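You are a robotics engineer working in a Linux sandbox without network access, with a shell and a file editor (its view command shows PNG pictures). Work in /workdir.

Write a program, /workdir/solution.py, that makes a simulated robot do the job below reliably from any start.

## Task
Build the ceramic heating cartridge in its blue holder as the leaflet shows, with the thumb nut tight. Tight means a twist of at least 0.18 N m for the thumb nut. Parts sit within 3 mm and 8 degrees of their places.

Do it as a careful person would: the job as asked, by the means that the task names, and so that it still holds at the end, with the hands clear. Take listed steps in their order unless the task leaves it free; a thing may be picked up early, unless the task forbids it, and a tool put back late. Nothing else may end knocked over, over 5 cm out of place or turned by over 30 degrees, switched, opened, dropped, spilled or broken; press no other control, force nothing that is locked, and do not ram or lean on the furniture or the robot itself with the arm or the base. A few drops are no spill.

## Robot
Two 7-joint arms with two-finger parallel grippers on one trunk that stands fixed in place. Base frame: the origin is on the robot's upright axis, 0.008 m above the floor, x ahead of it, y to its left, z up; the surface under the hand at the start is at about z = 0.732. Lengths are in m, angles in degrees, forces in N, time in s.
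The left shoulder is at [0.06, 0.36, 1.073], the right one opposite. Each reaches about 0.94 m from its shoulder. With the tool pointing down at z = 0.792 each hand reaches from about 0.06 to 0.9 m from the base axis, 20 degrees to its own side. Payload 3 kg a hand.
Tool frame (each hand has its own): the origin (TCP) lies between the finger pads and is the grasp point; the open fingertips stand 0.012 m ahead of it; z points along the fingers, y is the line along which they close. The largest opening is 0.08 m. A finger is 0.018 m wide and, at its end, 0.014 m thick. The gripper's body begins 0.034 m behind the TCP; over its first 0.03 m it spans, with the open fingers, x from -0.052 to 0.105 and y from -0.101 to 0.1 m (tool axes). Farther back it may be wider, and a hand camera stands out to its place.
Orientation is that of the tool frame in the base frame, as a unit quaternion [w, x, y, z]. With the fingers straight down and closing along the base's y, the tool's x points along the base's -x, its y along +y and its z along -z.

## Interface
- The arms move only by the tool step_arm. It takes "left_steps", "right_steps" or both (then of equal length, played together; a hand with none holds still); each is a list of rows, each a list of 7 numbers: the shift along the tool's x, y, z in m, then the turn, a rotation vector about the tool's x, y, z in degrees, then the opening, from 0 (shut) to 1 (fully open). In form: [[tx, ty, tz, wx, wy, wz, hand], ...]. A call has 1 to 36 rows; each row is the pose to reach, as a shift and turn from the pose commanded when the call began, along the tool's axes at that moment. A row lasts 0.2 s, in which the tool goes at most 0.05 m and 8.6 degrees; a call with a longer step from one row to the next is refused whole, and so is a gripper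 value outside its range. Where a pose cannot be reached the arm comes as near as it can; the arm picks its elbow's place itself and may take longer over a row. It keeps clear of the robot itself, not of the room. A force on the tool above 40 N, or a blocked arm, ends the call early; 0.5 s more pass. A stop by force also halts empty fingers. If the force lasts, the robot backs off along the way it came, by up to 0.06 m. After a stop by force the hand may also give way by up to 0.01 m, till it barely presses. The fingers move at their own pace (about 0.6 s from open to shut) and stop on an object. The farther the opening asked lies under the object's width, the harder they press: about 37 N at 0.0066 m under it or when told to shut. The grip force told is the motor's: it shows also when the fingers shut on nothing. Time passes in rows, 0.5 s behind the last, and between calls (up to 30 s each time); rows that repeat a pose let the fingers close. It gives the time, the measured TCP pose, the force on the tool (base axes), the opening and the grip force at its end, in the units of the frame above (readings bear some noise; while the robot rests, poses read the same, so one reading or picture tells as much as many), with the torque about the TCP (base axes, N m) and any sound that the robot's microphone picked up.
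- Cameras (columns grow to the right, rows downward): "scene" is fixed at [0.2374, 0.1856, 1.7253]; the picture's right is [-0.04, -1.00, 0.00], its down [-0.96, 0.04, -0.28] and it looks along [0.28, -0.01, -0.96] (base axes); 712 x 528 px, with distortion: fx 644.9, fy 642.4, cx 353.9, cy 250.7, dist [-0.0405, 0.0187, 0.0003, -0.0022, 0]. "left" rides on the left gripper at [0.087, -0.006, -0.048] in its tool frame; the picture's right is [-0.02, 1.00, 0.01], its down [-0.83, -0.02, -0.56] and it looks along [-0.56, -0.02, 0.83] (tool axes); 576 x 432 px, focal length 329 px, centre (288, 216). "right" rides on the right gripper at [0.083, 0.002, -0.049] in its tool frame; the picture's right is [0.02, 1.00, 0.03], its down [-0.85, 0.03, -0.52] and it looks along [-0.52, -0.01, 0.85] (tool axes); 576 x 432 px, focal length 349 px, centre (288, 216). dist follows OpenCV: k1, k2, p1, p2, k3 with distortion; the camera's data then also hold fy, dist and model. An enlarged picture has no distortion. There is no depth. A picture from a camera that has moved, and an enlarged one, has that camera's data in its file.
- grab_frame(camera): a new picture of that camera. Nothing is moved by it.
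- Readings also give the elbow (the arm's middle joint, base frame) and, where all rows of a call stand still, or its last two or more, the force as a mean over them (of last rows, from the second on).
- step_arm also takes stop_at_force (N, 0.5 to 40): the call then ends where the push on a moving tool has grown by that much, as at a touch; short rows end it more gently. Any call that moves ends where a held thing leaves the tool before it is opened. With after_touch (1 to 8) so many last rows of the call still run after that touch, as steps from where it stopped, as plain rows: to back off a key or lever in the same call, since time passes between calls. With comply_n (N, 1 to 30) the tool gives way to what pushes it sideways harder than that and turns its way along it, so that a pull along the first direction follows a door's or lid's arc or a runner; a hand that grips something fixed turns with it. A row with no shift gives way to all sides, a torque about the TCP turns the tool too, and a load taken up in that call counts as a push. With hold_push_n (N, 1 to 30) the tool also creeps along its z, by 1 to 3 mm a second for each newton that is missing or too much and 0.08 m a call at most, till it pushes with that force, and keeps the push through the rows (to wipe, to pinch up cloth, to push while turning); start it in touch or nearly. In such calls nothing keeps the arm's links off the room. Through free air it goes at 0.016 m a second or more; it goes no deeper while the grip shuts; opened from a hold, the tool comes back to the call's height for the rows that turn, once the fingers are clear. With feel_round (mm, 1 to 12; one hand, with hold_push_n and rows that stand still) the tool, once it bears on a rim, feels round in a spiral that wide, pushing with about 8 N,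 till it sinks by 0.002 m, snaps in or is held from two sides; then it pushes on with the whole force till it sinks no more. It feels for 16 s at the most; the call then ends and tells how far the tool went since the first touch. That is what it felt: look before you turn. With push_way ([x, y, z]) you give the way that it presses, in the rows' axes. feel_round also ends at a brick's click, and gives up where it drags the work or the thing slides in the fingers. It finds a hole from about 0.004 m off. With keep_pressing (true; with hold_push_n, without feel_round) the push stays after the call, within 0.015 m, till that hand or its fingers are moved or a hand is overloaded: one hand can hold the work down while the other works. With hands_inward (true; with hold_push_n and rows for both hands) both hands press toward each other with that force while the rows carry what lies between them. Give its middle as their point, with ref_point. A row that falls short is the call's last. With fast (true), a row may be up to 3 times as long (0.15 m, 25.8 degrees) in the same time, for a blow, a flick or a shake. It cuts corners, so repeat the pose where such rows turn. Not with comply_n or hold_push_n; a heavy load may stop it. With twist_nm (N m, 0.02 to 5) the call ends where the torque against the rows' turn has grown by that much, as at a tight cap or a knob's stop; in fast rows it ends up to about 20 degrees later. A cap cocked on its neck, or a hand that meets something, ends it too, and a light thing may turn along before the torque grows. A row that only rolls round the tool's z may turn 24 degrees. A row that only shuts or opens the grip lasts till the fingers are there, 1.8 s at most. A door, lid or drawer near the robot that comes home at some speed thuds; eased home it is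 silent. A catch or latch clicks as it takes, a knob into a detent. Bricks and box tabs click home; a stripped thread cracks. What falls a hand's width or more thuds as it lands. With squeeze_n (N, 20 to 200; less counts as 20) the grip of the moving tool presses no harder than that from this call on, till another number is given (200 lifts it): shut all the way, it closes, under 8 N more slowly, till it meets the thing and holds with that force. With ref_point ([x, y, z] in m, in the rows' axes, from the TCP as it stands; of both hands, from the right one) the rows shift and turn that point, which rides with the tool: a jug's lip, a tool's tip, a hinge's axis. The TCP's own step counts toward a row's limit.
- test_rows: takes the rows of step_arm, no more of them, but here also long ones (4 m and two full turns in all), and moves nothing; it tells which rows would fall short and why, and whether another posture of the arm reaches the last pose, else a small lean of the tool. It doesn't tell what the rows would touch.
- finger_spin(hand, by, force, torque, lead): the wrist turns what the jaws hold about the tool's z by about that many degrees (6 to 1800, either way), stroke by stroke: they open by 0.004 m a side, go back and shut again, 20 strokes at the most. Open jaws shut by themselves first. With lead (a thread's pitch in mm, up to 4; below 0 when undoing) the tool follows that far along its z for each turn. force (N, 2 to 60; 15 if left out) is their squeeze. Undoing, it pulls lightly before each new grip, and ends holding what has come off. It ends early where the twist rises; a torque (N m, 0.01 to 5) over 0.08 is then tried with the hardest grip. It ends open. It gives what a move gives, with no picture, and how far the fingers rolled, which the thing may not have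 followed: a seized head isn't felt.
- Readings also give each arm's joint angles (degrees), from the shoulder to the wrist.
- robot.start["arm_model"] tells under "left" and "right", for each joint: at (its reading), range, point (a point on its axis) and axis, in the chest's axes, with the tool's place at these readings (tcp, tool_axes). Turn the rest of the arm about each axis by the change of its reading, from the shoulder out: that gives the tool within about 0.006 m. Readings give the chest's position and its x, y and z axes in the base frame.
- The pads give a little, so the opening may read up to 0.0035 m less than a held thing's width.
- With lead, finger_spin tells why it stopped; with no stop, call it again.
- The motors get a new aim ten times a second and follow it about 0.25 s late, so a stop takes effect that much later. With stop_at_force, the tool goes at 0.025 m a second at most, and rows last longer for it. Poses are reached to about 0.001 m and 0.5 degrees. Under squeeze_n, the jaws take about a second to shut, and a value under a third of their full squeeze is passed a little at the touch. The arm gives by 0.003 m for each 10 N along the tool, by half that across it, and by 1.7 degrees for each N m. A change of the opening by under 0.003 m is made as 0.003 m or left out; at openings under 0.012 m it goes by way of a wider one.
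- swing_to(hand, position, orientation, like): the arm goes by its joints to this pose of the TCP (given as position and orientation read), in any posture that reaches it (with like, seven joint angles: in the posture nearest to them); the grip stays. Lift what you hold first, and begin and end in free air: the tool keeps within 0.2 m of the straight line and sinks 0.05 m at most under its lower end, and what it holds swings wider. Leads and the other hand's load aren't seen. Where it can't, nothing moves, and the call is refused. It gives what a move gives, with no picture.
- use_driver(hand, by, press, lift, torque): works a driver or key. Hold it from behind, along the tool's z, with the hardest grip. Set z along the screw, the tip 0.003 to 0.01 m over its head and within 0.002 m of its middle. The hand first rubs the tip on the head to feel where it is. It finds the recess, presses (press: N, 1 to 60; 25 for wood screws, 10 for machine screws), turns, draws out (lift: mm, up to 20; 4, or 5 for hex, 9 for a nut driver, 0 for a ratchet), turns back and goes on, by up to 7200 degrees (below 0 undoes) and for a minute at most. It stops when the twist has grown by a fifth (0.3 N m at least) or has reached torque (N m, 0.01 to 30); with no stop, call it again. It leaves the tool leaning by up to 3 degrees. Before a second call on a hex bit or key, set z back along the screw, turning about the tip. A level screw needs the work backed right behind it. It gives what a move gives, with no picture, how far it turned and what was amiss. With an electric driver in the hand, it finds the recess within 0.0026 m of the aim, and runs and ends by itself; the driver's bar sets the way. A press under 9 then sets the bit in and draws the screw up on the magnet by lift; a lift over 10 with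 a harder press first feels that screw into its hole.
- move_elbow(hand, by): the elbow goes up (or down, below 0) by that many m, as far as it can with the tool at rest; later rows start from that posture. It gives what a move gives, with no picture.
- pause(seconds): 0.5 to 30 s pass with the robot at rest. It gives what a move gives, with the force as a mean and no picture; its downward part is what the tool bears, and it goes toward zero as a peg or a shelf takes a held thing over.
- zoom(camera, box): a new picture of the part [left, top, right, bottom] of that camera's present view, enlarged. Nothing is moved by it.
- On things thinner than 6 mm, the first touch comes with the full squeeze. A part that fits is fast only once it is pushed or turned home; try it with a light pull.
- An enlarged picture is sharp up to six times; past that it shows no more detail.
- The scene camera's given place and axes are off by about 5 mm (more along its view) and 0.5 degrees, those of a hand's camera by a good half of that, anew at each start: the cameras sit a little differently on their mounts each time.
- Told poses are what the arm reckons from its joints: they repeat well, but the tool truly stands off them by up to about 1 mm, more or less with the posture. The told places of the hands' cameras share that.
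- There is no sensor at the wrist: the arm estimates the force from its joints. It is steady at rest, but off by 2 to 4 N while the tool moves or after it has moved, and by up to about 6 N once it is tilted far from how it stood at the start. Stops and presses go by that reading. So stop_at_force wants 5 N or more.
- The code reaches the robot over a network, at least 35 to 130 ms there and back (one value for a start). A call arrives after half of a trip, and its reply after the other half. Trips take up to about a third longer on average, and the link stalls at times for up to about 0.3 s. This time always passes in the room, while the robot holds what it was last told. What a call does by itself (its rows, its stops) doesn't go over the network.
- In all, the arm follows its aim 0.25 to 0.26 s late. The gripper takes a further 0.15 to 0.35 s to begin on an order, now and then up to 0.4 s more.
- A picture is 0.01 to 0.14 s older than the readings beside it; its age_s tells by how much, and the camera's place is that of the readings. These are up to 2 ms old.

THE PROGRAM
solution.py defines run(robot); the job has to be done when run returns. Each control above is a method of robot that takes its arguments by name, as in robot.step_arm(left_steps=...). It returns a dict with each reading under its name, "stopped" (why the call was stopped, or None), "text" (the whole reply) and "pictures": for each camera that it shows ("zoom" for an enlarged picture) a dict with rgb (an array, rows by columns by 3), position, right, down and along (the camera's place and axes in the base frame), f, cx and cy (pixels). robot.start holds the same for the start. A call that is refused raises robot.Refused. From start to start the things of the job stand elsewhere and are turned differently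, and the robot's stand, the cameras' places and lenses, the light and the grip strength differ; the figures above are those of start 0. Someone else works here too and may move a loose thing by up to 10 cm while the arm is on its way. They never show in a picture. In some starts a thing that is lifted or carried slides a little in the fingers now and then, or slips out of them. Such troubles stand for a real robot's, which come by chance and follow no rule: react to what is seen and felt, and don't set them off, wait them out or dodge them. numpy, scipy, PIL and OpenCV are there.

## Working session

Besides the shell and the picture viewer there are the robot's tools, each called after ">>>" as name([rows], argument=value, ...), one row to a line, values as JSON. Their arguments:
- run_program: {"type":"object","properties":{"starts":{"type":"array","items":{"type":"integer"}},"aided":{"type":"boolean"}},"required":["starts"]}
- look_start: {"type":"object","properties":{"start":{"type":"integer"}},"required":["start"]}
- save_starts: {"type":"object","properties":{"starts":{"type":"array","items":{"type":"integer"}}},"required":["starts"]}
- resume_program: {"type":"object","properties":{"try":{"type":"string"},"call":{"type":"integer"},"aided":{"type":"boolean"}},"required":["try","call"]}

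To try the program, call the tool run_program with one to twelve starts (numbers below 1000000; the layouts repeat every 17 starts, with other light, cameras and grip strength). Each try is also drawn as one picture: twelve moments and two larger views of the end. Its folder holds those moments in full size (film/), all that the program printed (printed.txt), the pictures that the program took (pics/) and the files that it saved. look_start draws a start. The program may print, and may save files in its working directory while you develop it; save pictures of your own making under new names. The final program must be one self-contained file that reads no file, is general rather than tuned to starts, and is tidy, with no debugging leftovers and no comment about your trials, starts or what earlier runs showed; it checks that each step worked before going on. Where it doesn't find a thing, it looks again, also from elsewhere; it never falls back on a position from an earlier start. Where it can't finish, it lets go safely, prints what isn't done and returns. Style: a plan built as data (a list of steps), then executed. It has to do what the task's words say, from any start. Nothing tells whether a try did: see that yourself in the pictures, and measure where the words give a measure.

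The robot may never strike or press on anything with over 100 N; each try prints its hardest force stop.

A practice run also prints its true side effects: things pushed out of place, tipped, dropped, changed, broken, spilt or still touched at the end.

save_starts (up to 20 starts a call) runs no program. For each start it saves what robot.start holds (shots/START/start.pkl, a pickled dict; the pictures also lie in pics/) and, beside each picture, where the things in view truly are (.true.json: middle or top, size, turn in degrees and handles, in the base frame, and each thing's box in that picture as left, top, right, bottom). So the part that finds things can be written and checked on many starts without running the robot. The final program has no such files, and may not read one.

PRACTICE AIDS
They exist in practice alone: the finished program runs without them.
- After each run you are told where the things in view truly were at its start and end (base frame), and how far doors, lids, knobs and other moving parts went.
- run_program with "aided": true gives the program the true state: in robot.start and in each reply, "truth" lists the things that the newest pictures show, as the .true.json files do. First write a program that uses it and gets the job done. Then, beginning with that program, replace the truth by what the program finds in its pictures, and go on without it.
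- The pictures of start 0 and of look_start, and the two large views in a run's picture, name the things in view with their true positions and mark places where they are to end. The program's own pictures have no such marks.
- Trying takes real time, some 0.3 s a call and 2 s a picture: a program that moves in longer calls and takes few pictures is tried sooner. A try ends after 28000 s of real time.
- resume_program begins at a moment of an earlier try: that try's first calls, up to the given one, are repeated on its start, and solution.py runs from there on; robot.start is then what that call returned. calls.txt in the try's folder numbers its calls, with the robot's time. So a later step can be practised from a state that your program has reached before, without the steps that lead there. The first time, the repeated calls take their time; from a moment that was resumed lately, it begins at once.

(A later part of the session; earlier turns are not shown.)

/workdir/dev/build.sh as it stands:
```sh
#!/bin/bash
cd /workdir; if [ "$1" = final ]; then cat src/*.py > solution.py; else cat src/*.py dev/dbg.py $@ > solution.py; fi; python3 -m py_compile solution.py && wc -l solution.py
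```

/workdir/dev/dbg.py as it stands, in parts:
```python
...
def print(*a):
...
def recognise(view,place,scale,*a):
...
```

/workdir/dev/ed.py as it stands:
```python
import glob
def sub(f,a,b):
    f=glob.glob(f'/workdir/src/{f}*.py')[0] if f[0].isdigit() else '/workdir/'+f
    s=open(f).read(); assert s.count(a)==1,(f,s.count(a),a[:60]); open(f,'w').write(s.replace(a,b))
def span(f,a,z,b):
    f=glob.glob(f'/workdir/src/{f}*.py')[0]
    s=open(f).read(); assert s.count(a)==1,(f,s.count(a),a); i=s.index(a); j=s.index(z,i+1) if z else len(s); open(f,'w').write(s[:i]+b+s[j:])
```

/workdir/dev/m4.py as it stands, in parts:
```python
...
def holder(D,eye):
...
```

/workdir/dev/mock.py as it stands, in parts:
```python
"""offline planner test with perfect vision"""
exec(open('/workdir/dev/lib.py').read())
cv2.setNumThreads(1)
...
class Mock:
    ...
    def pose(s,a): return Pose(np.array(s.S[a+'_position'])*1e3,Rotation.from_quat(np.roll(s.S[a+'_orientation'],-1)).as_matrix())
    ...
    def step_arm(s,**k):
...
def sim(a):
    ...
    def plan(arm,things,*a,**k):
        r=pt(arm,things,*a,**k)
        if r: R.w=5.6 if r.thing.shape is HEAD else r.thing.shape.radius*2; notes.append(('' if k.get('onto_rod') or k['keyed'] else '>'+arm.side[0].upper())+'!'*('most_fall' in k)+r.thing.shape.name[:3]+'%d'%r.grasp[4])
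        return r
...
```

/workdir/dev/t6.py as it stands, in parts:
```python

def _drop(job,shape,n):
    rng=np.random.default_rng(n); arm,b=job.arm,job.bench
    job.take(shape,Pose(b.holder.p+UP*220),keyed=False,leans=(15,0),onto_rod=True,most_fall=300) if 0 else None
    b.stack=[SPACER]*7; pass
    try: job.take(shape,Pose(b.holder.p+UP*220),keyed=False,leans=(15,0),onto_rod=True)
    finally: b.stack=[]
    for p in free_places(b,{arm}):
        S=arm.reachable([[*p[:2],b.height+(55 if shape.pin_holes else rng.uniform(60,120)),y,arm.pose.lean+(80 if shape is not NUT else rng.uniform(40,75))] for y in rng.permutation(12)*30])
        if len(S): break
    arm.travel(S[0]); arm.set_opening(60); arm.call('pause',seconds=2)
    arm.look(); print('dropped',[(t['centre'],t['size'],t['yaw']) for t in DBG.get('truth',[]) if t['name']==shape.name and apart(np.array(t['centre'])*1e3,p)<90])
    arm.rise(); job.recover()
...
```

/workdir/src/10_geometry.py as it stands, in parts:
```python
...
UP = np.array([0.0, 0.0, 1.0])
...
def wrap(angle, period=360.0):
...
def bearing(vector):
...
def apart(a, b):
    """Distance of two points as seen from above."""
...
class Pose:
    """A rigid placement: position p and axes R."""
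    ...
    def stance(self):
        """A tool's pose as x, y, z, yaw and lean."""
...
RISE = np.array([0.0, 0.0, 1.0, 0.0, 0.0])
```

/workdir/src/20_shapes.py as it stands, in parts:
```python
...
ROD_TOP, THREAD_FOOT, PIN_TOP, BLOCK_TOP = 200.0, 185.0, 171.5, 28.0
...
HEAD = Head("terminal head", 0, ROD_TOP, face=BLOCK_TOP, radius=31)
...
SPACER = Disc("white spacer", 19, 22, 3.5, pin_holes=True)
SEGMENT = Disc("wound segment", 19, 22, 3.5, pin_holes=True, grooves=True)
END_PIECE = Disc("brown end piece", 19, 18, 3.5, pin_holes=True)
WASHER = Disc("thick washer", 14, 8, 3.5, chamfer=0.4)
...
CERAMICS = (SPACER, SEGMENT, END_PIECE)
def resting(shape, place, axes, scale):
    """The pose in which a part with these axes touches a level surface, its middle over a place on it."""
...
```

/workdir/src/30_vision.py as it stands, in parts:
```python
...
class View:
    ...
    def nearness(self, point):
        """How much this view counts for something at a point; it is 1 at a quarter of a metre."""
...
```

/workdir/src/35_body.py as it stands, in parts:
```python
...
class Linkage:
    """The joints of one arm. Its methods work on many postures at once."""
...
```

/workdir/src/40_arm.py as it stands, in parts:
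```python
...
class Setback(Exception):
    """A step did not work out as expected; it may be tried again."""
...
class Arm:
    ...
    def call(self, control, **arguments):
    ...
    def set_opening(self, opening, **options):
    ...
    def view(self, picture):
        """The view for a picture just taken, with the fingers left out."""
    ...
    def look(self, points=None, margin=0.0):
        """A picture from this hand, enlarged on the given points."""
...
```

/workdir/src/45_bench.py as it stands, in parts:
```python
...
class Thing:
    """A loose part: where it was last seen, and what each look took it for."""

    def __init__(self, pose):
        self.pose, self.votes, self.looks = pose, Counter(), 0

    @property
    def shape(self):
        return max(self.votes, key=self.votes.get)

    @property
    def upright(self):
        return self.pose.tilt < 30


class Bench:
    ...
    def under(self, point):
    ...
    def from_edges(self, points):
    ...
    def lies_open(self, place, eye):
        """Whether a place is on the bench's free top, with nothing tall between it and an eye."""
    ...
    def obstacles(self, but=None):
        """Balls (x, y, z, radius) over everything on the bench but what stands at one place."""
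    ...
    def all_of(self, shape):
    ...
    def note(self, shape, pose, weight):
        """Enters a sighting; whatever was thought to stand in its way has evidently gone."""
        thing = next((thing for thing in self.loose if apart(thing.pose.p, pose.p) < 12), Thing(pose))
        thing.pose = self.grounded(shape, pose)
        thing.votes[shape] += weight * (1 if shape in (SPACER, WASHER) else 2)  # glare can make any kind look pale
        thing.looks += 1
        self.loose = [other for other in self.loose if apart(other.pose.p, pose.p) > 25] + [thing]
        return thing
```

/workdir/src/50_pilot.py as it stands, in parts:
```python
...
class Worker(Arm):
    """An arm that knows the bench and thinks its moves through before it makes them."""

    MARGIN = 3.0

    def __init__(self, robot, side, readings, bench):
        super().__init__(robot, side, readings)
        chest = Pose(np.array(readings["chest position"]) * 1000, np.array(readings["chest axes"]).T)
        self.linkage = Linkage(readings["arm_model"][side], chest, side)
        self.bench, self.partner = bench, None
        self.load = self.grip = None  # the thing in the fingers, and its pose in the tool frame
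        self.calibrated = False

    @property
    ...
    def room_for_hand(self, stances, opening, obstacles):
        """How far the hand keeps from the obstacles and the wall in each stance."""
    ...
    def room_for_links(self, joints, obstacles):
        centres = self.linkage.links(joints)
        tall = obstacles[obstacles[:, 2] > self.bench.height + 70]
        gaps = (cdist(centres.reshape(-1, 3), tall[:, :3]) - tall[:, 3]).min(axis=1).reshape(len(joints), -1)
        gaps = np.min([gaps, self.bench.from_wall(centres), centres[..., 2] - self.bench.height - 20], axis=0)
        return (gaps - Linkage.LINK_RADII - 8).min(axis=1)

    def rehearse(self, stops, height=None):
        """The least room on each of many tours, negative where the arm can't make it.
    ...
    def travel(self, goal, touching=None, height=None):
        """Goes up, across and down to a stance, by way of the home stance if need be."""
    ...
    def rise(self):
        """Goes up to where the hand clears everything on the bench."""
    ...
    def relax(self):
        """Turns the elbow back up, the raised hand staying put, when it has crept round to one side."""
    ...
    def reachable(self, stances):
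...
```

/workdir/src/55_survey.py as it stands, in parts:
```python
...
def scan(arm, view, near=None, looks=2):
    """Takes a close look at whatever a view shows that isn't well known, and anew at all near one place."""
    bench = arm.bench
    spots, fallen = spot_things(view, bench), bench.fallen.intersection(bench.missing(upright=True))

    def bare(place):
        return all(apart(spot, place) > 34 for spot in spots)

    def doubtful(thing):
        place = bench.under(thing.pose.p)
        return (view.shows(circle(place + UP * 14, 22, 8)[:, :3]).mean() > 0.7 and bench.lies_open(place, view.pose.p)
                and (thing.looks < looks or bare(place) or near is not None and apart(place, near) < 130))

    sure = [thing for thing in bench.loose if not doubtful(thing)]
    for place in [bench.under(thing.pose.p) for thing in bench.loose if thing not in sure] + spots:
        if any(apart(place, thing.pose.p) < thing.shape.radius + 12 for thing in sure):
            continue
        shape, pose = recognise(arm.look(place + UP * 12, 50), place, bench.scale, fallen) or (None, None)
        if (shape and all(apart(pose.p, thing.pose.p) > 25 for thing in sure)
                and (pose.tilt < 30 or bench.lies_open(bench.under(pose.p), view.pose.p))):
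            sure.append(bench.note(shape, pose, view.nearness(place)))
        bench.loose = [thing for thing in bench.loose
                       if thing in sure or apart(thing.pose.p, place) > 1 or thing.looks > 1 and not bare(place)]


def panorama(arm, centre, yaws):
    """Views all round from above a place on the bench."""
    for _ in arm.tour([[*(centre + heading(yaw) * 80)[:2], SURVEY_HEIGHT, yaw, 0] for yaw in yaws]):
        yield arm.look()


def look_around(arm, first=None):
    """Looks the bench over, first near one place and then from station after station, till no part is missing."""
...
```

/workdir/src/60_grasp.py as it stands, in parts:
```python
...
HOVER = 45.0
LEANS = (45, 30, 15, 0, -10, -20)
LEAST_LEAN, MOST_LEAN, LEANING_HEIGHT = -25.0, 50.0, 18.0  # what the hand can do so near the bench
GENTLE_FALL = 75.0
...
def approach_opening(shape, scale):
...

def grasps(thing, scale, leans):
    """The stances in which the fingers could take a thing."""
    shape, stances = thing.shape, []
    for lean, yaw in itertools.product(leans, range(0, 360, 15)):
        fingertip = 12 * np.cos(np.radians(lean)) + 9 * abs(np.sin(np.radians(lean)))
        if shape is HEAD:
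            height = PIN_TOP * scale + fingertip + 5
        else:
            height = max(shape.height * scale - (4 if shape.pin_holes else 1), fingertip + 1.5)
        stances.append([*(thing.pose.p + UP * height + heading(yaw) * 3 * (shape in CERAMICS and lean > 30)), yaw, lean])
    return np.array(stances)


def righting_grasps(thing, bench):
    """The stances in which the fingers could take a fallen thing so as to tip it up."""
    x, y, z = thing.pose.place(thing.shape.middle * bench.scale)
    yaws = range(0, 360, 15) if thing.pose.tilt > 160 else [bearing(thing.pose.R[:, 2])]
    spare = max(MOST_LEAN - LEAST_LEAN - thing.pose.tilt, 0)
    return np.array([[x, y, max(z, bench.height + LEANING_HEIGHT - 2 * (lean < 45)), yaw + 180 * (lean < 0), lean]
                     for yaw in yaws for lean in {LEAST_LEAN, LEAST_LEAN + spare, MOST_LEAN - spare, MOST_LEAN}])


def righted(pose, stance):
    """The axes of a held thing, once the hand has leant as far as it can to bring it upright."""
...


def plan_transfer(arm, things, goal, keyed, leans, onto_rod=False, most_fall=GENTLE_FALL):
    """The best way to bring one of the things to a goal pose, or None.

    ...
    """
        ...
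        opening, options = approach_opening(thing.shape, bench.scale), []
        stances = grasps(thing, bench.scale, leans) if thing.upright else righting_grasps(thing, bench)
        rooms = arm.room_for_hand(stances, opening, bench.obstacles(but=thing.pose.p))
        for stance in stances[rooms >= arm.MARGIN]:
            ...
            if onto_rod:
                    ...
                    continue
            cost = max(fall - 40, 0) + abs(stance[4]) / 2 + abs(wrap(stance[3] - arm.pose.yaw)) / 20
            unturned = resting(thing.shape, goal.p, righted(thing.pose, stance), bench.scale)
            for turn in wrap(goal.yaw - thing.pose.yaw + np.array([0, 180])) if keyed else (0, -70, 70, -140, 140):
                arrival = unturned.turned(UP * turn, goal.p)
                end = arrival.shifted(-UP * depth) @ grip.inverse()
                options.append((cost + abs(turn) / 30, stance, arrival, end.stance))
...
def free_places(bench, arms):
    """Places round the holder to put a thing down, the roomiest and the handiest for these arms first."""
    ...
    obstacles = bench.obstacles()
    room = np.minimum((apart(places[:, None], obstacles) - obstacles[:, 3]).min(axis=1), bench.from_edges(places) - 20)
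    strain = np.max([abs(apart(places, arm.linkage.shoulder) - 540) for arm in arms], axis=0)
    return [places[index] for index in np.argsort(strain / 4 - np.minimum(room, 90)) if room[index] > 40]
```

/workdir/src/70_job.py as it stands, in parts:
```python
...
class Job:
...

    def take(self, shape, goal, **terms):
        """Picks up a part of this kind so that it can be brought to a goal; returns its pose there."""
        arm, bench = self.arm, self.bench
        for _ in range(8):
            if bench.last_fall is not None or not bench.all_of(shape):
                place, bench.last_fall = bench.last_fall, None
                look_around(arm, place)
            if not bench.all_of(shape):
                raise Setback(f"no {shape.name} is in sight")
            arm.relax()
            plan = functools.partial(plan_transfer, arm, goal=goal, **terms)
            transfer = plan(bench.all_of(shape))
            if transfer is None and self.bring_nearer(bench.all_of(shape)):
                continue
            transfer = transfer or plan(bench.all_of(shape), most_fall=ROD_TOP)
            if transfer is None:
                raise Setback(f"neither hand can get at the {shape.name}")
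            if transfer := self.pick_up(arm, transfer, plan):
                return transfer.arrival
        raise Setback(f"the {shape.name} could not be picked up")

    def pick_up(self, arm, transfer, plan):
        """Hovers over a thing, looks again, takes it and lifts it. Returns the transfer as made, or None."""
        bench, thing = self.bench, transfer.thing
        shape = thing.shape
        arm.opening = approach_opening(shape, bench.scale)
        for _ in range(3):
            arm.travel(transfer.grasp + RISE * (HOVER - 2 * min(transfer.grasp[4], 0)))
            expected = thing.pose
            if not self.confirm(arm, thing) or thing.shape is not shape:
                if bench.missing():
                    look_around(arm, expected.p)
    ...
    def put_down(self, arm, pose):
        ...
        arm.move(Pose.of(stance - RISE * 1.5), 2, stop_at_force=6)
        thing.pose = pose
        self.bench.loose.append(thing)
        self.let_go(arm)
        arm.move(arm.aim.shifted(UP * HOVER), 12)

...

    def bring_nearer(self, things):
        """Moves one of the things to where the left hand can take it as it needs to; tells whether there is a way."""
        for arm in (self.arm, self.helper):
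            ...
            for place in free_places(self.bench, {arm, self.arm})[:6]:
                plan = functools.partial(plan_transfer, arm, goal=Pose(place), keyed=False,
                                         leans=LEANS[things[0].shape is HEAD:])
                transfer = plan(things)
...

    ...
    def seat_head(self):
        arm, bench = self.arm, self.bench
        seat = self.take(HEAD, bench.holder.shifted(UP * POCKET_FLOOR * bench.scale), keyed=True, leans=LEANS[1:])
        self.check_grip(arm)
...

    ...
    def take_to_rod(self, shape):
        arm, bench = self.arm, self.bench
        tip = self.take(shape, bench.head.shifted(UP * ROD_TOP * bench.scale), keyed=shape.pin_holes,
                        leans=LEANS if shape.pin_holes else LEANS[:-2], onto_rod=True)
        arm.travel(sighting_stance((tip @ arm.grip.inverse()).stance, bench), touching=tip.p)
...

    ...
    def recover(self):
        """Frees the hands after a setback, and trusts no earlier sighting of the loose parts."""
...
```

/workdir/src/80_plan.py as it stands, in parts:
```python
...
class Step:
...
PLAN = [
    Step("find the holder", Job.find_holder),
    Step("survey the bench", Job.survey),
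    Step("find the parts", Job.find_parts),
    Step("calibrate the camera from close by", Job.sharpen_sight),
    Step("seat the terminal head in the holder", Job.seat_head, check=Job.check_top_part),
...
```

```bash
cd /workdir && cat > dev/dr.sh <<'EOF'
#!/bin/bash
sed -n '/PRINT dropped/,$p' /workdir/runs/$1/log.txt | grep -E "${2:-thumb nut}|stop_at_force': 6|PRINT [Td]" | sed -E 's/np.(float|int)64//g; s/array//g; s/ +/ /g; s/q=\[[^]]*\]//; s/> \[0.*/>/; s/([0-9]{2,}\.[0-9])[0-9]/\1/g; s/ g=.*M=[^ ]*//; s/step_arm.*} //' | cut -c1-150
EOF
chmod +x dev/dr.sh; dev/dr.sh 028_start0 | head -50; echo; dev/dr.sh 028_start114 | head -14
```

```text
PRINT dropped [([0.515, 0.043, 0.741], [0.026, 0.025, 0.018], 38.0)] [128s]
 rec#96 [511. 44. 732.] thumb nut <[514.7 42.8 749.5] yaw 0.0 tilt 179.5>
 PLAN_TRANSFER ('left', ('thumb nut', ([514.6, 42.8 , 747.5, 180. , -25. ]), <[424.5 392.3 748.9] yaw 69.7 tilt 105.4>)) (0.3s)
 rec#99 [515. 43. 732.] thumb nut <[514.8 43.6 750.2] yaw -0.2 tilt 179.5>
 fit#100 confirm thumb nut <[515. 43.6 750.2] yaw 0.5 tilt 179.3> sup 0.78 moved [ 0.13 -0.01 0.51] 
#147 t=200.9 l p=[425.5 394. 748.2] yaw -110.7 lean 50.4 w=24.3  stopped in row 7 (left hand): the force on the tool changed by as much as was asked; 
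PRINT Trouble with 'drop': neither hand can get at the thumb nut [171s]
 PLAN_TRANSFER ('left', ('thumb nut', ([428.9, 404.2, 747.5, 249.7, -25. ]), <[556.5 75.8 735.3] yaw -0.4 tilt 30.4>)) (0.1s)
 rec#104 [425. 392. 732.] thumb nut <[419.6 385.9 738.4] yaw 76.5 tilt 55.9>
 fit#110 confirm thumb nut <[419.8 385.8 738.4] yaw 77.1 tilt 56.2> sup 0.93 moved [ 0.16 -0.14 0.64] 
 PLAN_TRANSFER ('left', ('thumb nut', ([422.2, 396.4, 747.5, 257.1, -25. ]), <[563.2 75.8 731.5] yaw 77.1 tilt 0.0>)) (0.2s)
 rec#114 [420. 386. 732.] thumb nut <[419.0 385.6 738.2] yaw 76.0 tilt 56.3>
 fit#120 confirm thumb nut <[418.9 385.5 738.3] yaw 75.4 tilt 56.8> sup 0.94 moved [-0.13 -0.06 0.46] 
#186 t=249.2 l p=[563. 73.4 747.4] yaw -102.0 lean 31.8 w=25.5  stopped in row 7 (left hand): the force on the tool changed by as much as was asked; t
 PLAN_TRANSFER ('left', ('thumb nut', ([563.2, 75.8, 748.6, 255. , 0. ]), <[538.9 213.7 951.5] yaw 77.1 tilt 0.0>)) (0.4s)
 rec#124 [563. 76. 732.] thumb nut <[563.1 75.4 731.6] yaw -0.0 tilt 0.0>
 fit#129 confirm thumb nut <[563.2 75.6 731.8 ] yaw 0.0 tilt 0.0> sup 0.95 moved [0.09 0.2 0.29] [0.95]
 PLAN_TRANSFER ('left', ('thumb nut', ([563.2, 75.6, 748.6, 255. , 0. ]), <[538.9 213.7 951.5] yaw 0.0 tilt 0.0>)) (0.4s)
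 rec#133 [563. 76. 732.] thumb nut <[563.1 75.4 731.5] yaw 0.0 tilt 0.0>
 fit#137 confirm thumb nut <[563.3 75.7 731.8] yaw 0.0 tilt 0.0> sup 0.95 moved [0.11 0.25 0.3 ] [0.95]
 fit#138 check_grip thumb nut <[563.3 76.1 731.7] yaw 0.1 tilt 0.0> sup 0.90 moved [0. 0.9 0.27] [0.9]
PRINT dropped [] [243s]
 rec#249 [620. 110. 732.] thumb nut <[611.9 121.7 737.9] yaw -25.1 tilt 56.9>
 PLAN_TRANSFER ('left', ('thumb nut', ([621.8, 117.0, 747.5, 154.9, -6.95]), <[500.7 430.3 731.5] yaw 45.0 tilt 0.0>)) (0.1s)
 rec#255 [633. 110. 732.] thumb nut <[611.0 120.3 737.9] yaw -18.4 tilt 55.6>
 rec#273 [618. 118. 732.] thumb nut <[611.8 122.1 738.1 ] yaw -24.6 tilt 56.9>
 rec#327 [619. 110. 732.] thumb nut <[611.9 121.5 737.9] yaw -25.0 tilt 56.9>
 PLAN_TRANSFER ('left', ('thumb nut', ([621.9, 116.9, 747.5, 154.9, -6.89]), <[370.3 72.3 731.5] yaw 45.1 tilt 0.0>)) (0.1s)
 rec#334 [633. 111. 732.] thumb nut <[610.7 120.2 737.6] yaw -18.2 tilt 55.6>
 rec#353 [618. 118. 732.] thumb nut <[612.2 122.0 738.0] yaw -24.8 tilt 56.8>
 rec#402 [619. 110. 732.] thumb nut <[611.9 121.6 737.9] yaw -25.1 tilt 56.9>
 rec#405 [618. 118. 732.] thumb nut <[611.9 122.2 738.1] yaw -24.6 tilt 56.9>
 rec#453 [619. 110. 732.] thumb nut <[611.9 121.6 737.8] yaw -24.9 tilt 56.9>
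PRINT Trouble with 'drop': no thumb nut is in sight [837s]
 rec#575 [623. 125. 732.] thumb nut <[611.8 121.4 737.9] yaw -25.0 tilt 56.9>
 rec#576 [619. 109. 732.] thumb nut <[611.8 121.4 737.9] yaw -24.9 tilt 56.9>
PRINT Trouble with 'drop': no thumb nut is in sight [1019s]
PRINT Trouble with 'drop': no thumb nut is in sight [1183s]
 rec#700 [619. 118. 732.] thumb nut <[612.2 122.0 738.0] yaw -24.7 tilt 56.9>
 rec#785 [619. 109. 732.] thumb nut <[611.7 121.4 737.9 ] yaw -25.0 tilt 56.9>
PRINT Trouble with 'drop': no thumb nut is in sight [1361s]

PRINT dropped [([0.612, -0.004, 0.745], [0.025, 0.024, 0.018], -17.0)] [138s]
 rec#107 [612. -0. 737.] thumb nut <[612.1 -4.2 754.2] yaw 1.1 tilt 178.7>
 PLAN_TRANSFER ('left', ('thumb nut', ([612.1, -4.48, 752.6, 240. , -25. ]), <[615.8 400.2 753.6] yaw 34.8 tilt 106.1>)) (0.7s)
 rec#112 [612. -4. 737.] thumb nut <[612.3 -4.01 754.1 ] yaw 0.5 tilt 179.6>
 fit#119 confirm thumb nut <[612.4 -3.67 754.5 ] yaw 0.5 tilt 179.3> sup 0.76 moved [0.13 0.34 0.24] 
#161 t=198.7 l p=[616.3 402.3 752.9] yaw -120.2 lean 49.7 w=23.5  
PRINT Trouble with 'drop': neither hand can get at the thumb nut [186s]
PRINT Trouble with 'drop': neither hand can get at the thumb nut [187s]
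PRINT Trouble with 'drop': neither hand can get at the thumb nut [188s]
PRINT Trouble with 'drop': neither hand can get at the thumb nut [189s]
```

```bash
cd /workdir && cat > /tmp/e6.py <<'EOF'
import sys,re; sys.path.insert(0,'/workdir/dev')
from ed import *
sub('45','''    @property
    def upright(self):''','''    @property
    def middle(self):
        return self.pose.place(self.shape.middle)

    @property
    def upright(self):''')
sub('45','''        thing = next((thing for thing in self.loose if apart(thing.pose.p, pose.p) < 12), Thing(pose))
''','''        middle = pose.place(shape.middle)
        thing = next((thing for thing in self.loose if apart(thing.middle, middle) < 12), Thing(pose))
''')
sub('45','apart(other.pose.p, pose.p) > 25','apart(other.middle, middle) > 22')
sub('55','place = bench.under(thing.pose.p)','place = bench.under(thing.middle)')
sub('55','[bench.under(thing.pose.p) for','[bench.under(thing.middle) for')
sub('55','apart(place, thing.pose.p) < thing.shape.radius + 12','apart(place, thing.middle) < thing.shape.radius + 4')
span('55','        shape, pose = recognise','\n\ndef panorama','''        found = recognise(arm.look(place + UP * 12, 50), place, bench.scale, fallen)
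        if found and plausible(*found):
            sure.append(bench.note(*found, view.nearness(place)))
        bench.loose = [thing for thing in bench.loose
                       if thing in sure or apart(thing.middle, place) > 1 or thing.looks > 1 and not bare(place)]
''')
sub('55','''    sure = [thing for thing in bench.loose if not doubtful''','''    def plausible(shape, pose):
        place = bench.under(pose.place(shape.middle))
        return (all(apart(place, thing.middle) > 22 for thing in sure)
                and (pose.tilt < 30 or bench.lies_open(place, view.pose.p)))

    sure = [thing for thing in bench.loose if not doubtful''')
span('60','    yaws = range(0, 360, 15) if','def righted','''    yaws = range(0, 360, 15) if thing.pose.tilt > 160 else bearing(thing.pose.R[:, 2]) + np.array([0, 180])
    return np.array([[x, y, max(z, bench.height + LEANING_HEIGHT - 2 * (lean < 45)), yaw, lean]
                     for yaw in yaws for lean in np.linspace(LEAST_LEAN, MOST_LEAN, 7)])


''')
sub('60','''            cost = max(fall - 40, 0) + abs(stance[4]) / 2 + abs(wrap(stance[3] - arm.pose.yaw)) / 20
            unturned = resting(thing.shape, goal.p, righted(thing.pose, stance), bench.scale)
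            for turn in wrap(goal.yaw - thing.pose.yaw + np.array([0, 180])) if keyed else (0, -70, 70, -140, 140):
''','''            unturned = resting(thing.shape, goal.p, righted(thing.pose, stance), bench.scale)
            cost = max(fall - 40, 0) + abs(stance[4]) / 2 + abs(wrap(stance[3] - arm.pose.yaw)) / 20 + 4 * unturned.tilt
            for turn in turns:
''')
sub('60','''        rooms = arm.room_for_hand(stances, opening''','''        turns = wrap(goal.yaw - thing.pose.yaw + np.array([0, 180])) if keyed else TURNS[not thing.upright:]
        rooms = arm.room_for_hand(stances, opening''')
sub('60','LEANS = (45, 30, 15, 0, -10, -20)\n','LEANS, TURNS = (45, 30, 15, 0, -10, -20), (0, -70, 70, -140, 140)\n')
sub('60','''    room = np.minimum((apart(places[:, None], obstacles) - obstacles[:, 3]).min(axis=1), bench.from_edges(places) - 20)
''','''    gaps = apart(places[:, None], obstacles) - obstacles[:, 3] - np.clip(obstacles[:, 2] - bench.height - 30, 0, 70)
    room = np.minimum(gaps.min(axis=1), bench.from_edges(places) - 20)
''')
sub('70','''        thing.pose = pose
        self.bench.loose.append(thing)
''','''        if not thing.upright:
            self.bench.last_fall = self.bench.under(pose.p)
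        thing.pose = pose
        self.bench.loose.append(thing)
''')
sub('70','''            if transfer is None:
                raise Setback(f"neither hand can get at the {shape.name}")
''','''            if transfer is None:
                crowd = [thing for thing in bench.loose if 0 < apart(thing.middle, bench.all_of(shape)[0].middle) < 70]
                if crowd and self.bring_nearer(crowd):
                    continue
                raise Setback(f"neither hand can get at the {shape.name}")
''')
sub('70','leans=LEANS[things[0].shape is HEAD:])','leans=LEANS)')
sub('70','''goal=Pose(place), keyed=False,
                                         leans=LEANS)''','goal=Pose(place))')
sub('70',', keyed=True, leans=LEANS[1:])',', keyed=True)')
sub('70',''', keyed=shape.pin_holes,
                        leans=LEANS if shape.pin_holes else LEANS[:-2], onto_rod=True)''',', keyed=shape.pin_holes, onto_rod=True)')
sub('60','goal, keyed, leans, onto_rod','goal, keyed=False, onto_rod')
sub('60','grasps(thing, bench.scale, leans)','grasps(thing, bench.scale, onto_rod)')
sub('60','''def grasps(thing, scale, leans):
    """The stances in which the fingers could take a thing."""
    shape, stances = thing.shape, []
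''','''def grasps(thing, scale, onto_rod):
    """The stances in which the fingers could take an upright thing.

    For the rod, the camera has to look well down on a washer or nut to see just where its bore is.
    """
    shape, stances = thing.shape, []
    leans = LEANS[1:] if shape is HEAD else LEANS[:-2] if onto_rod and shape not in CERAMICS else LEANS
''')
s=open('/workdir/dev/t6.py').read().replace(',leans=(15,0)',''); open('/workdir/dev/t6.py','w').write(s)
sub('dev/mock.py',"k['keyed']","k.get('keyed')")
EOF
python3 /tmp/e6.py; dev/build.sh dev/t6.py; sed -n '/^def scan/,/^def pano/p' src/55*; OMP_NUM_THREADS=1 python3 dev/mock.py 0 1 | cut -c1-200
```

```text
1943 solution.py
def scan(arm, view, near=None, looks=2):
    """Takes a close look at whatever a view shows that isn't well known, and anew at all near one place."""
    bench = arm.bench
    spots, fallen = spot_things(view, bench), bench.fallen.intersection(bench.missing(upright=True))

    def bare(place):
        return all(apart(spot, place) > 34 for spot in spots)

    def doubtful(thing):
        place = bench.under(thing.middle)
        return (view.shows(circle(place + UP * 14, 22, 8)[:, :3]).mean() > 0.7 and bench.lies_open(place, view.pose.p)
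                and (thing.looks < looks or bare(place) or near is not None and apart(place, near) < 130))

    def plausible(shape, pose):
        place = bench.under(pose.place(shape.middle))
        return (all(apart(place, thing.middle) > 22 for thing in sure)
                and (pose.tilt < 30 or bench.lies_open(place, view.pose.p)))

    sure = [thing for thing in bench.loose if not doubtful(thing)]
    for place in [bench.under(thing.middle) for thing in bench.loose if thing not in sure] + spots:
        if any(apart(place, thing.middle) < thing.shape.radius + 4 for thing in sure):
            continue
        found = recognise(arm.look(place + UP * 12, 50), place, bench.scale, fallen)
        if found and plausible(*found):
            sure.append(bench.note(*found, view.nearness(place)))
        bench.loose = [thing for thing in bench.loose
                       if thing in sure or apart(thing.middle, place) > 1 or thing.looks > 1 and not bare(place)]


def panorama(arm, centre, yaws):
(11, 0) ter0 whi45 whi45 wou45 wou0 wou15 wou-10 bro15 thi0 thu15 rows 907 bad 0 7s
(10, 0) ter30 whi45 whi45 wou45 wou0 wou0 wou-20 bro0 thi15 thu0 rows 906 bad 0 7s
(12, 0) ter15 whi45 >Lwhi0 >Lwhi0 whi45 wou45 wou0 wou0 wou-10 bro15 thi15 thu0 rows 926 bad 0 8s
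(13, 0) ter0 whi45 whi45 wou45 wou45 wou15 wou15 bro0 thi0 thu0 rows 937 bad 0 7s
(14, 0) ter0 whi45 whi45 wou45 wou0 wou0 wou0 bro30 thi15 thu0 rows 849 bad 0 6s
(15, 0) ter0 whi45 whi45 wou45 wou0 wou0 wou15 bro15 thi15 thu0 rows 904 bad 0 8s
(17, 0) ter0 whi45 whi45 wou45 wou0 wou0 wou-20 bro0 thi15 thu15 rows 896 bad 0 8s
(16, 0) ter0 whi45 whi45 wou45 wou0 wou0 >Rwou-10 >Rwou-10 wou0 bro-20 thi0 thu0 rows 990 bad 0 10s
(19, 0) ter0 whi45 whi45 wou45 wou0 wou0 wou0 bro-20 thi30 thu0 rows 911 bad 0 6s
(18, 0) ter0 whi45 >Lwhi30 >Lwhi30 whi45 wou45 wou0 wou0 wou0 bro0 thi0 thu30 rows 1014 bad 0 7s
(21, 0) ter0 whi45 whi45 wou45 wou0 wou0 wou0 bro0 thi0 thu0 rows 868 bad 0 6s
(20, 0) ter0 whi45 whi45 wou45 wou0 wou0 wou15 bro15 >Lthi-20 >Lthi-20 thi0 thu0 rows 931 bad 0 8s
(22, 0) ter0 whi45 whi45 wou45 wou0 wou0 wou15 bro0 thi0 thu0 rows 849 bad 0 6s
(23, 0) ter0 whi45 whi45 wou45 wou0 wou0 wou-10 bro-10 thi0 thu15 rows 903 bad 0 7s
(25, 0) ter0 whi45 whi45 wou45 wou0 wou0 >Lwou45 >Lwou45 wou0 bro0 thi0 thu0 rows 948 bad 0 9s
(26, 0) ter0 whi45 whi45 wou45 wou45 wou0 wou0 bro-10 thi0 thu0 rows 967 bad 0 5s
(10, 1) ter30 whi45 whi45 wou45 wou0 wou0 wou-10 bro0 thi15 thu0 rows 922 bad 0 6s
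(11, 1) ter0 whi45 whi45 wou45 wou0 wou0 wou0 bro0 thi0 thu0 rows 896 bad 0 6s
(24, 0) ter0 >Lwhi30 >Lwhi30 whi45 >Rwhi0 >Rwhi0 whi45 wou45 wou0 wou-20 wou-10 bro0 thi0 thu0 rows 1127 bad 0 31s
(12, 1) ter15 whi45 whi45 wou45 wou0 wou0 wou0 bro0 thi30 thu0 rows 847 bad 0 7s
(13, 1) ter0 whi45 whi45 wou45 wou0 wou0 wou0 bro0 thi0 thu0 rows 898 bad 0 7s
(14, 1) ter0 whi45 whi45 wou45 wou0 wou0 wou0 bro15 thi30 thu0 rows 856 bad 0 7s
(15, 1) ter0 whi45 whi45 wou45 wou0 wou0 FAIL neither hand can get at the wound segment [([157.0, -9.0], [719.0, 387.0])] rows 607 bad 0 9s
(16, 1) ter0 whi45 whi45 wou45 wou0 wou15 wou-20 bro-10 thi0 thu0 rows 840 bad 0 6s
(18, 1) ter0 whi45 >Lwhi15 >Lwhi15 whi45 wou45 wou0 wou0 wou0 bro0 thi45 thu0 rows 997 bad 0 7s
(17, 1) ter0 whi45 whi45 wou45 wou0 wou-10 wou-20 bro-10 >Rthi45 >Rthi45 thi0 thu15 rows 1010 bad 0 12s
(19, 1) ter0 whi45 whi45 wou45 wou0 wou0 wou0 bro-20 thi30 thu0 rows 894 bad 0 6s
(21, 1) ter0 whi45 >Lwhi0 >Lwhi0 whi45 wou45 wou0 wou0 wou0 bro0 thi0 thu0 rows 965 bad 0 8s
(20, 1) ter0 whi45 whi45 wou45 wou0 wou0 >Lthu15 >Lthu15 >Lbro30 >Lbro30 wou15 bro0 thi15 thu0 rows 1079 bad 0 13s
(22, 1) ter0 whi45 whi45 wou45 wou0 wou0 wou0 bro0 thi0 thu15 rows 871 bad 0 6s
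(23, 1) ter0 whi45 whi45 wou45 wou0 wou0 wou0 bro-10 thi0 thu15 rows 883 bad 0 6s
(25, 1) ter0 whi45 whi45 wou45 wou0 wou-20 wou30 bro-20 thi30 thu30 rows 904 bad 0 9s
(24, 1) ter-20 >Rwhi0 >Rwhi0 whi45 FAIL neither hand can get at the white spacer [([149.0, 4.0], [786.0, 30.0])] rows 327 bad 0 16s
(26, 1) ter0 whi45 whi45 wou45 wou0 wou0 wou-10 bro-10 thi0 thu0 rows 919 bad 0 6s
```

```bash
cd /workdir && cat > /tmp/c1.py <<'EOF'
__name__='x'
exec(open('/workdir/dev/mock.py').read())
for a,shape in(((15,1),SEGMENT),((24,1),SPACER)):
    J=sim(a); B=J.bench; t=B.all_of(shape)[0]; O=B.obstacles(but=t.pose.p)
    print('fixture gap',(apart(B.fixtures,t.pose.p)-B.fixtures[:,3]).min(),'others',sorted(round(apart(o.pose.p,t.pose.p)) for o in B.loose)[1:3])
    S=grasps(t,B.scale,False); op=approach_opening(shape,B.scale)
    for arm in (J.arm,J.helper):
        r=arm.room_for_hand(S,op,O); k=np.argsort(-r)[:8]
        print(arm.side,[(S[i,3:].astype(int).tolist(),round(r[i],1),round(arm.rehearse([(S[i:i+1]+RISE*45,op,None),(S[i:i+1],op,t.pose.p)])[0],1)) for i in k])
EOF
OMP_NUM_THREADS=1 python3 /tmp/c1.py | sed 's/np.float64//g'
```

```text
(15, 1) ter0 whi45 whi45 wou45 wou0 wou0 FAIL neither hand can get at the wound segment [([157.0, -9.0], [719.0, 387.0])] rows 607 bad 0 10s
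fixture gap 37.37299129607996 others [107, 126]
left [([195, 30], (18.9), (-38.8)), ([210, 30], (14.9), (-36.9)), ([180, 30], (14.8), (-50.9)), ([15, 0], (14.2), (0.8)), ([195, 45], (13.4), (-45.4)), ([30, -10], (13.3), (-10.9)), ([180, 45], (11.8), (-99.0)), ([0, 0], (11.7), (0.8))]
right [([195, 30], (18.9), (-99.0)), ([210, 30], (14.9), (-99.0)), ([180, 30], (14.8), (-99.0)), ([15, 0], (14.2), (-99.0)), ([195, 45], (13.4), (-99.0)), ([30, -10], (13.3), (-99.0)), ([180, 45], (11.8), (-99.0)), ([0, 0], (11.7), (-99.0))]
(24, 1) ter-20 >Rwhi0 >Rwhi0 whi45 FAIL neither hand can get at the white spacer [([149.0, 4.0], [786.0, 30.0])] rows 327 bad 0 15s
fixture gap 46.28817961452532 others [86, 104]
left [([15, 0], (17.7), (-5.1)), ([180, 30], (16.1), (-21.3)), ([330, 0], (15.7), (-5.6)), ([345, 0], (15.5), (-5.4)), ([0, 0], (14.5), (-5.3)), ([165, 30], (14.4), (-14.9)), ([15, -10], (13.4), (-6.9)), ([150, 30], (12.3), (-16.8))]
right [([15, 0], (17.7), (-99.0)), ([180, 30], (16.1), (-3.8)), ([330, 0], (15.7), (-99.0)), ([345, 0], (15.5), (-99.0)), ([0, 0], (14.5), (-99.0)), ([165, 30], (14.4), (-11.8)), ([15, -10], (13.4), (-17.0)), ([150, 30], (12.3), (-12.1))]
```

>>> run_program(starts=[0,114], aided=true)

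```text
start 0: the program ran to its end; ended at 579 s after 529 calls; force stops 0; side effects: cart tip is still touched; picture: runs/029_start0/film.png
truly, at the start (base frame, m): terminal head middle [0.581, 0.374, 0.832], turned 145.0 degrees; white spacer middle [0.455, 0.036, 0.743], turned -6.0 degrees; white spacer middle [0.549, -0.019, 0.743], turned -20.0 degrees; wound segment middle [0.642, 0.276, 0.743], turned -119.0 degrees; wound segment middle [0.456, 0.297, 0.743], turned -61.0 degrees; wound segment middle [0.594, 0.135, 0.743], turned -146.0 degrees; wound segment middle [0.675, 0.063, 0.743], turned 99.0 degrees; brown end piece middle [0.417, 0.139, 0.741], turned 7.0 degrees; thick washer middle [0.763, -0.013, 0.736], turned 139.0 degrees; thumb nut middle [0.679, 0.159, 0.741], turned 83.0 degrees
truly, at the end (base frame, m): terminal head middle [0.581, 0.374, 0.832], turned 145.0 degrees; white spacer middle [0.455, 0.036, 0.743], turned -6.0 degrees; white spacer middle [0.549, -0.019, 0.743], turned -20.0 degrees; wound segment middle [0.642, 0.276, 0.743], turned -119.0 degrees; wound segment middle [0.456, 0.297, 0.743], turned -61.0 degrees; wound segment middle [0.671, 0.166, 0.743], turned -76.0 degrees; wound segment middle [0.675, 0.063, 0.743], turned 99.0 degrees; brown end piece middle [0.418, 0.14, 0.786], turned 7.0 degrees; thick washer middle [0.763, -0.013, 0.736], turned 139.0 degrees; thumb nut middle [0.557, 0.087, 0.744], turned 111.0 degrees; round cover middle [0.694, -0.411, 0.898], turned -88.0 degrees; small boiler middle [0.705, -0.41, 0.808], turned -88.0 degrees
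dropped [([0.517, 0.044, 0.741], [0.026, 0.025, 0.018], 75.0)]
dropped [([0.553, 0.092, 0.744], [0.026, 0.025, 0.018], 46.0)]
dropped [([0.582, 0.104, 0.741], [0.026, 0.025, 0.018], -27.0)]
dropped [([0.557, 0.087, 0.744], [0.026, 0.025, 0.018], 111.0)]
Traceback (most recent call last):
  File "solution.py", line 1926, in run
    try: _run(_Counted(robot))
         ~~~~^^^^^^^^^^^^^^^^^
  File "solution.py", line 1842, in run
    if not carry_out(job, step, robot.Refused):
           ~~~~~~~~~^^^^^^^^^^^^^^^^^^^^^^^^^^
  File "solution.py", line 1828, in carry_out
    step.action(job, *step.arguments)
    ~~~~~~~~~~~^^^^^^^^^^^^^^^^^^^^^^
  File "solution.py", line 1940, in _drop
    arm.travel(S[0]); arm.set_opening(60); arm.call('pause',seconds=2)
               ~^^^
IndexError: index 0 is out of bounds for axis 0 with size 0

start 114: the program ran to its end; ended at 626 s after 548 calls; force stops 0; side effects: cart tip is still touched; picture: runs/029_start114/film.png
truly, at the start (base frame, m): terminal head middle [0.372, 0.215, 0.834], turned -98.0 degrees; white spacer middle [0.405, 0.459, 0.747], turned 175.0 degrees; white spacer middle [0.443, 0.265, 0.747], turned 124.0 degrees; wound segment middle [0.636, -0.08, 0.747], turned -40.0 degrees; wound segment middle [0.445, 0.035, 0.747], turned -50.0 degrees; wound segment middle [0.537, 0.356, 0.747], turned 90.0 degrees; wound segment middle [0.533, 0.096, 0.747], turned 56.0 degrees; brown end piece middle [0.445, 0.34, 0.745], turned -16.0 degrees; thick washer middle [0.611, 0.261, 0.74], turned -85.0 degrees; thumb nut middle [0.542, -0.012, 0.745], turned -121.0 degrees; cartridge leaflet middle [0.796, 0.313, 0.869], turned -83.0 degrees; copper short element middle [0.772,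 -0.186, 0.802], turned -85.0 degrees
truly, at the end (base frame, m): wound segment middle [0.636, -0.08, 0.747], turned -40.0 degrees; wound segment middle [0.445, 0.035, 0.747], turned -50.0 degrees; wound segment middle [0.533, 0.096, 0.747], turned 56.0 degrees; brown end piece middle [0.599, 0.099, 0.79], turned -47.0 degrees; thumb nut middle [0.573, -0.011, 0.745], turned 10.0 degrees; cartridge leaflet middle [0.796, 0.313, 0.869], turned -83.0 degrees; round cover middle [0.702, -0.394, 0.901], turned -85.0 degrees; copper short element middle [0.772, -0.186, 0.802], turned -85.0 degrees; small boiler middle [0.713, -0.393, 0.812], turned -85.0 degrees
dropped [([0.58, 0.032, 0.748], [0.025, 0.024, 0.018], 166.0)]
dropped [([0.654, 0.064, 0.747], [0.025, 0.024, 0.018], -46.0)]
Trouble with 'drop': the left arm was stopped on its way: stopped in row 9 (left hand): the held thing left the tool; the commanded pose is now the measured one
dropped []
dropped [([0.573, -0.011, 0.745], [0.025, 0.024, 0.018], 10.0)]
dropped [([0.6, 0.099, 0.745], [0.036, 0.036, 0.018], -47.0)]
Traceback (most recent call last):
  File "solution.py", line 1926, in run
    try: _run(_Counted(robot))
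         ~~~~^^^^^^^^^^^^^^^^^
  File "solution.py", line 1842, in run
    if not carry_out(job, step, robot.Refused):
           ~~~~~~~~~^^^^^^^^^^^^^^^^^^^^^^^^^^
  File "solution.py", line 1828, in carry_out
    step.action(job, *step.arguments)
    ~~~~~~~~~~~^^^^^^^^^^^^^^^^^^^^^^
  File "solution.py", line 1940, in _drop
    arm.travel(S[0]); arm.set_opening(60); arm.call('pause',seconds=2)
               ~^^^
IndexError: index 0 is out of bounds for axis 0 with size 0
```

```bash
cd /workdir && cat > /tmp/e7.py <<'EOF'
import sys,re; sys.path.insert(0,'/workdir/dev')
from ed import *
sub('50','(gaps - Linkage.LINK_RADII - 8)','(gaps - Linkage.LINK_RADII - self.berth)')
sub('50','''        self.calibrated = False
''','''        self.calibrated, self.berth = False, self.WIDE_BERTH
''')
sub('50','    MARGIN = 3.0\n','''    MARGIN = 3.0
    WIDE_BERTH, NARROW_BERTH = 8.0, -4.0  # for the links, on top of the margins that tall obstacles are given
''')
span('70','    def take(self','    def pick_up','''    def take(self, shape, goal, **terms):
        """Picks up a part of this kind so that it can be brought to a goal; returns its pose there."""
        arm, bench = self.arm, self.bench
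        plan = functools.partial(plan_transfer, arm, goal=goal, **terms)
        arm.berth = arm.WIDE_BERTH
        for _ in range(10):
            if bench.unsettled is not None or not bench.all_of(shape):
                place, bench.unsettled = bench.unsettled, None
                look_around(arm, place)
            things = bench.all_of(shape)
            if not things:
                raise Setback(f"no {shape.name} is in sight")
            arm.relax()
            transfer = plan(things)
            if transfer is None and self.move_one_of(things):
                continue
            transfer = transfer or plan(things, most_fall=ROD_TOP)
            if transfer is None:
                self.make_room(things[0])
            elif transfer := self.pick_up(arm, transfer, plan):
                return transfer.arrival
        raise Setback(f"the {shape.name} could not be picked up")

    def make_room(self, thing):
        """For a thing that neither hand can get at: first lets the arm pass closer, then moves a neighbour away."""
        if self.arm.berth > self.arm.NARROW_BERTH:
            self.arm.berth = self.arm.NARROW_BERTH
        elif not self.move_one_of([other for other in self.bench.loose if 0 < apart(other.middle, thing.middle) < 80]):
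            raise Setback(f"neither hand can get at the {thing.shape.name}")

''')
sub('70','''    def bring_nearer(self, things):
        """Moves one of the things to where the left hand can take it as it needs to; tells whether there is a way."""''','''    def move_one_of(self, things):
        """Moves one of the things to a handy place, tipping it up if it has fallen; tells whether there is a way."""''')
for f in ('45_bench','70_job'):
    p=f'/workdir/src/{f}.py'; s=open(p).read().replace('last_fall','unsettled'); open(p,'w').write(s)
sub('45','''        self.fallen, self.unsettled = set(), None  # the kinds that may not stand upright, and where one was lost
''','''        self.fallen = set()  # the kinds of part that may not stand upright
        self.unsettled = None  # a place where a part has fallen or tipped and is yet to be looked at
''')
EOF
python3 /tmp/e7.py; cat > dev/t6.py <<'EOF'

def _drop(job,shape,n):
    rng=np.random.default_rng(n); arm,b=job.arm,job.bench; G=globals(); L=LEANS
    G['LEANS']=(-20,-10,-20,-20); b.stack=[SPACER]*7
    try: job.take(shape,Pose(b.holder.p+UP*220),keyed=False,onto_rod=True)
    finally: b.stack=[]; G['LEANS']=L
    for p in free_places(b,{arm})[3:]:
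        S=arm.reachable([[*p[:2],b.height+(37 if shape.pin_holes else 34),y,arm.pose.lean+80] for y in rng.permutation(12)*30])
        if len(S): break
    arm.travel(S[0]); arm.set_opening(55); arm.call('pause',seconds=2)
    arm.look(); print('dropped',[(t['centre'],t['yaw']) for t in DBG.get('truth',[]) if t['name']==shape.name and apart(np.array(t['centre'])*1e3,p)<90])
    arm.rise(); job.recover(); look_around(arm,b.unsettled)
PLAN[4:4]=[Step('drop',_drop,(s,n)) for n,s in enumerate([END_PIECE,WASHER,SPACER,SEGMENT])]
EOF
dev/build.sh dev/t6.py
```

```text
1950 solution.py
```

>>> run_program(starts=[109,114], aided=true)

```text
start 109: the program ran to its end; ended at 176 s after 160 calls; force stops 0; side effects: cart washer is still touched; picture: runs/030_start109/film.png
truly, at the start (base frame, m): terminal head middle [0.707, 0.321, 0.843], turned 66.0 degrees; white spacer middle [0.738, 0.033, 0.756], turned 140.0 degrees; white spacer middle [0.723, -0.222, 0.756], turned 104.0 degrees; wound segment middle [0.742, 0.122, 0.756], turned 75.0 degrees; wound segment middle [0.632, -0.074, 0.756], turned -64.0 degrees; wound segment middle [0.69, 0.185, 0.756], turned -88.0 degrees; wound segment middle [0.737, -0.078, 0.756], turned 2.0 degrees; brown end piece middle [0.62, -0.144, 0.754], turned -106.0 degrees; thick washer middle [0.391, -0.101, 0.749], turned 158.0 degrees; thumb nut middle [0.451, -0.009, 0.754], turned 100.0 degrees; copper short element middle [0.78, -0.406, 0.81], turned -101.0 degrees; round cover middle [0.655, -0.587, 0.909], turned -101.0 degrees; small boiler middle [0.666, -0.589, 0.82], turned -101.0 degrees
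truly, at the end (base frame, m): 
dropped []
Traceback (most recent call last):
  File "solution.py", line 1934, in run
    try: _run(_Counted(robot))
         ~~~~^^^^^^^^^^^^^^^^^
  File "solution.py", line 1850, in run
    if not carry_out(job, step, robot.Refused):
           ~~~~~~~~~^^^^^^^^^^^^^^^^^^^^^^^^^^
  File "solution.py", line 1836, in carry_out
    step.action(job, *step.arguments)
    ~~~~~~~~~~~^^^^^^^^^^^^^^^^^^^^^^
  File "solution.py", line 1947, in _drop
    arm.travel(S[0]); arm.set_opening(55); arm.call('pause',seconds=2)
               ~^^^
IndexError: index 0 is out of bounds for axis 0 with size 0

start 114: the program ran to its end; ended at 202 s after 181 calls; force stops 0; side effects: cart washer is still touched; picture: runs/030_start114/film.png
truly, at the start (base frame, m): terminal head middle [0.372, 0.215, 0.834], turned -98.0 degrees; white spacer middle [0.405, 0.459, 0.747], turned 175.0 degrees; white spacer middle [0.443, 0.265, 0.747], turned 124.0 degrees; wound segment middle [0.636, -0.08, 0.747], turned -40.0 degrees; wound segment middle [0.445, 0.035, 0.747], turned -50.0 degrees; wound segment middle [0.537, 0.356, 0.747], turned 90.0 degrees; wound segment middle [0.533, 0.096, 0.747], turned 56.0 degrees; brown end piece middle [0.445, 0.34, 0.745], turned -16.0 degrees; thick washer middle [0.611, 0.261, 0.74], turned -85.0 degrees; thumb nut middle [0.542, -0.012, 0.745], turned -121.0 degrees; cartridge leaflet middle [0.796, 0.313, 0.869], turned -83.0 degrees; copper short element middle [0.772, -0.186, 0.802], turned -85.0 degrees
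truly, at the end (base frame, m): terminal head middle [0.372, 0.215, 0.834], turned -98.0 degrees; white spacer middle [0.443, 0.265, 0.747], turned 124.0 degrees; wound segment middle [0.636, -0.08, 0.747], turned -40.0 degrees; wound segment middle [0.445, 0.035, 0.747], turned -50.0 degrees; wound segment middle [0.537, 0.356, 0.747], turned 90.0 degrees; wound segment middle [0.533, 0.096, 0.747], turned 56.0 degrees; brown end piece middle [0.669, 0.049, 0.745], turned -13.0 degrees; thick washer middle [0.611, 0.262, 0.784], turned -85.0 degrees; thumb nut middle [0.542, -0.012, 0.745], turned -121.0 degrees; cartridge leaflet middle [0.796, 0.313, 0.869], turned -83.0 degrees; round cover middle [0.702, -0.394, 0.901], turned -85.0 degrees; small boiler middle [0.713, -0.393, 0.812], turned -85.0 degrees
dropped [([0.669, 0.049, 0.745], -13.0)]
Traceback (most recent call last):
  File "solution.py", line 1934, in run
    try: _run(_Counted(robot))
         ~~~~^^^^^^^^^^^^^^^^^
  File "solution.py", line 1850, in run
    if not carry_out(job, step, robot.Refused):
           ~~~~~~~~~^^^^^^^^^^^^^^^^^^^^^^^^^^
  File "solution.py", line 1836, in carry_out
    step.action(job, *step.arguments)
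    ~~~~~~~~~~~^^^^^^^^^^^^^^^^^^^^^^
  File "solution.py", line 1947, in _drop
    arm.travel(S[0]); arm.set_opening(55); arm.call('pause',seconds=2)
               ~^^^
IndexError: index 0 is out of bounds for axis 0 with size 0
```

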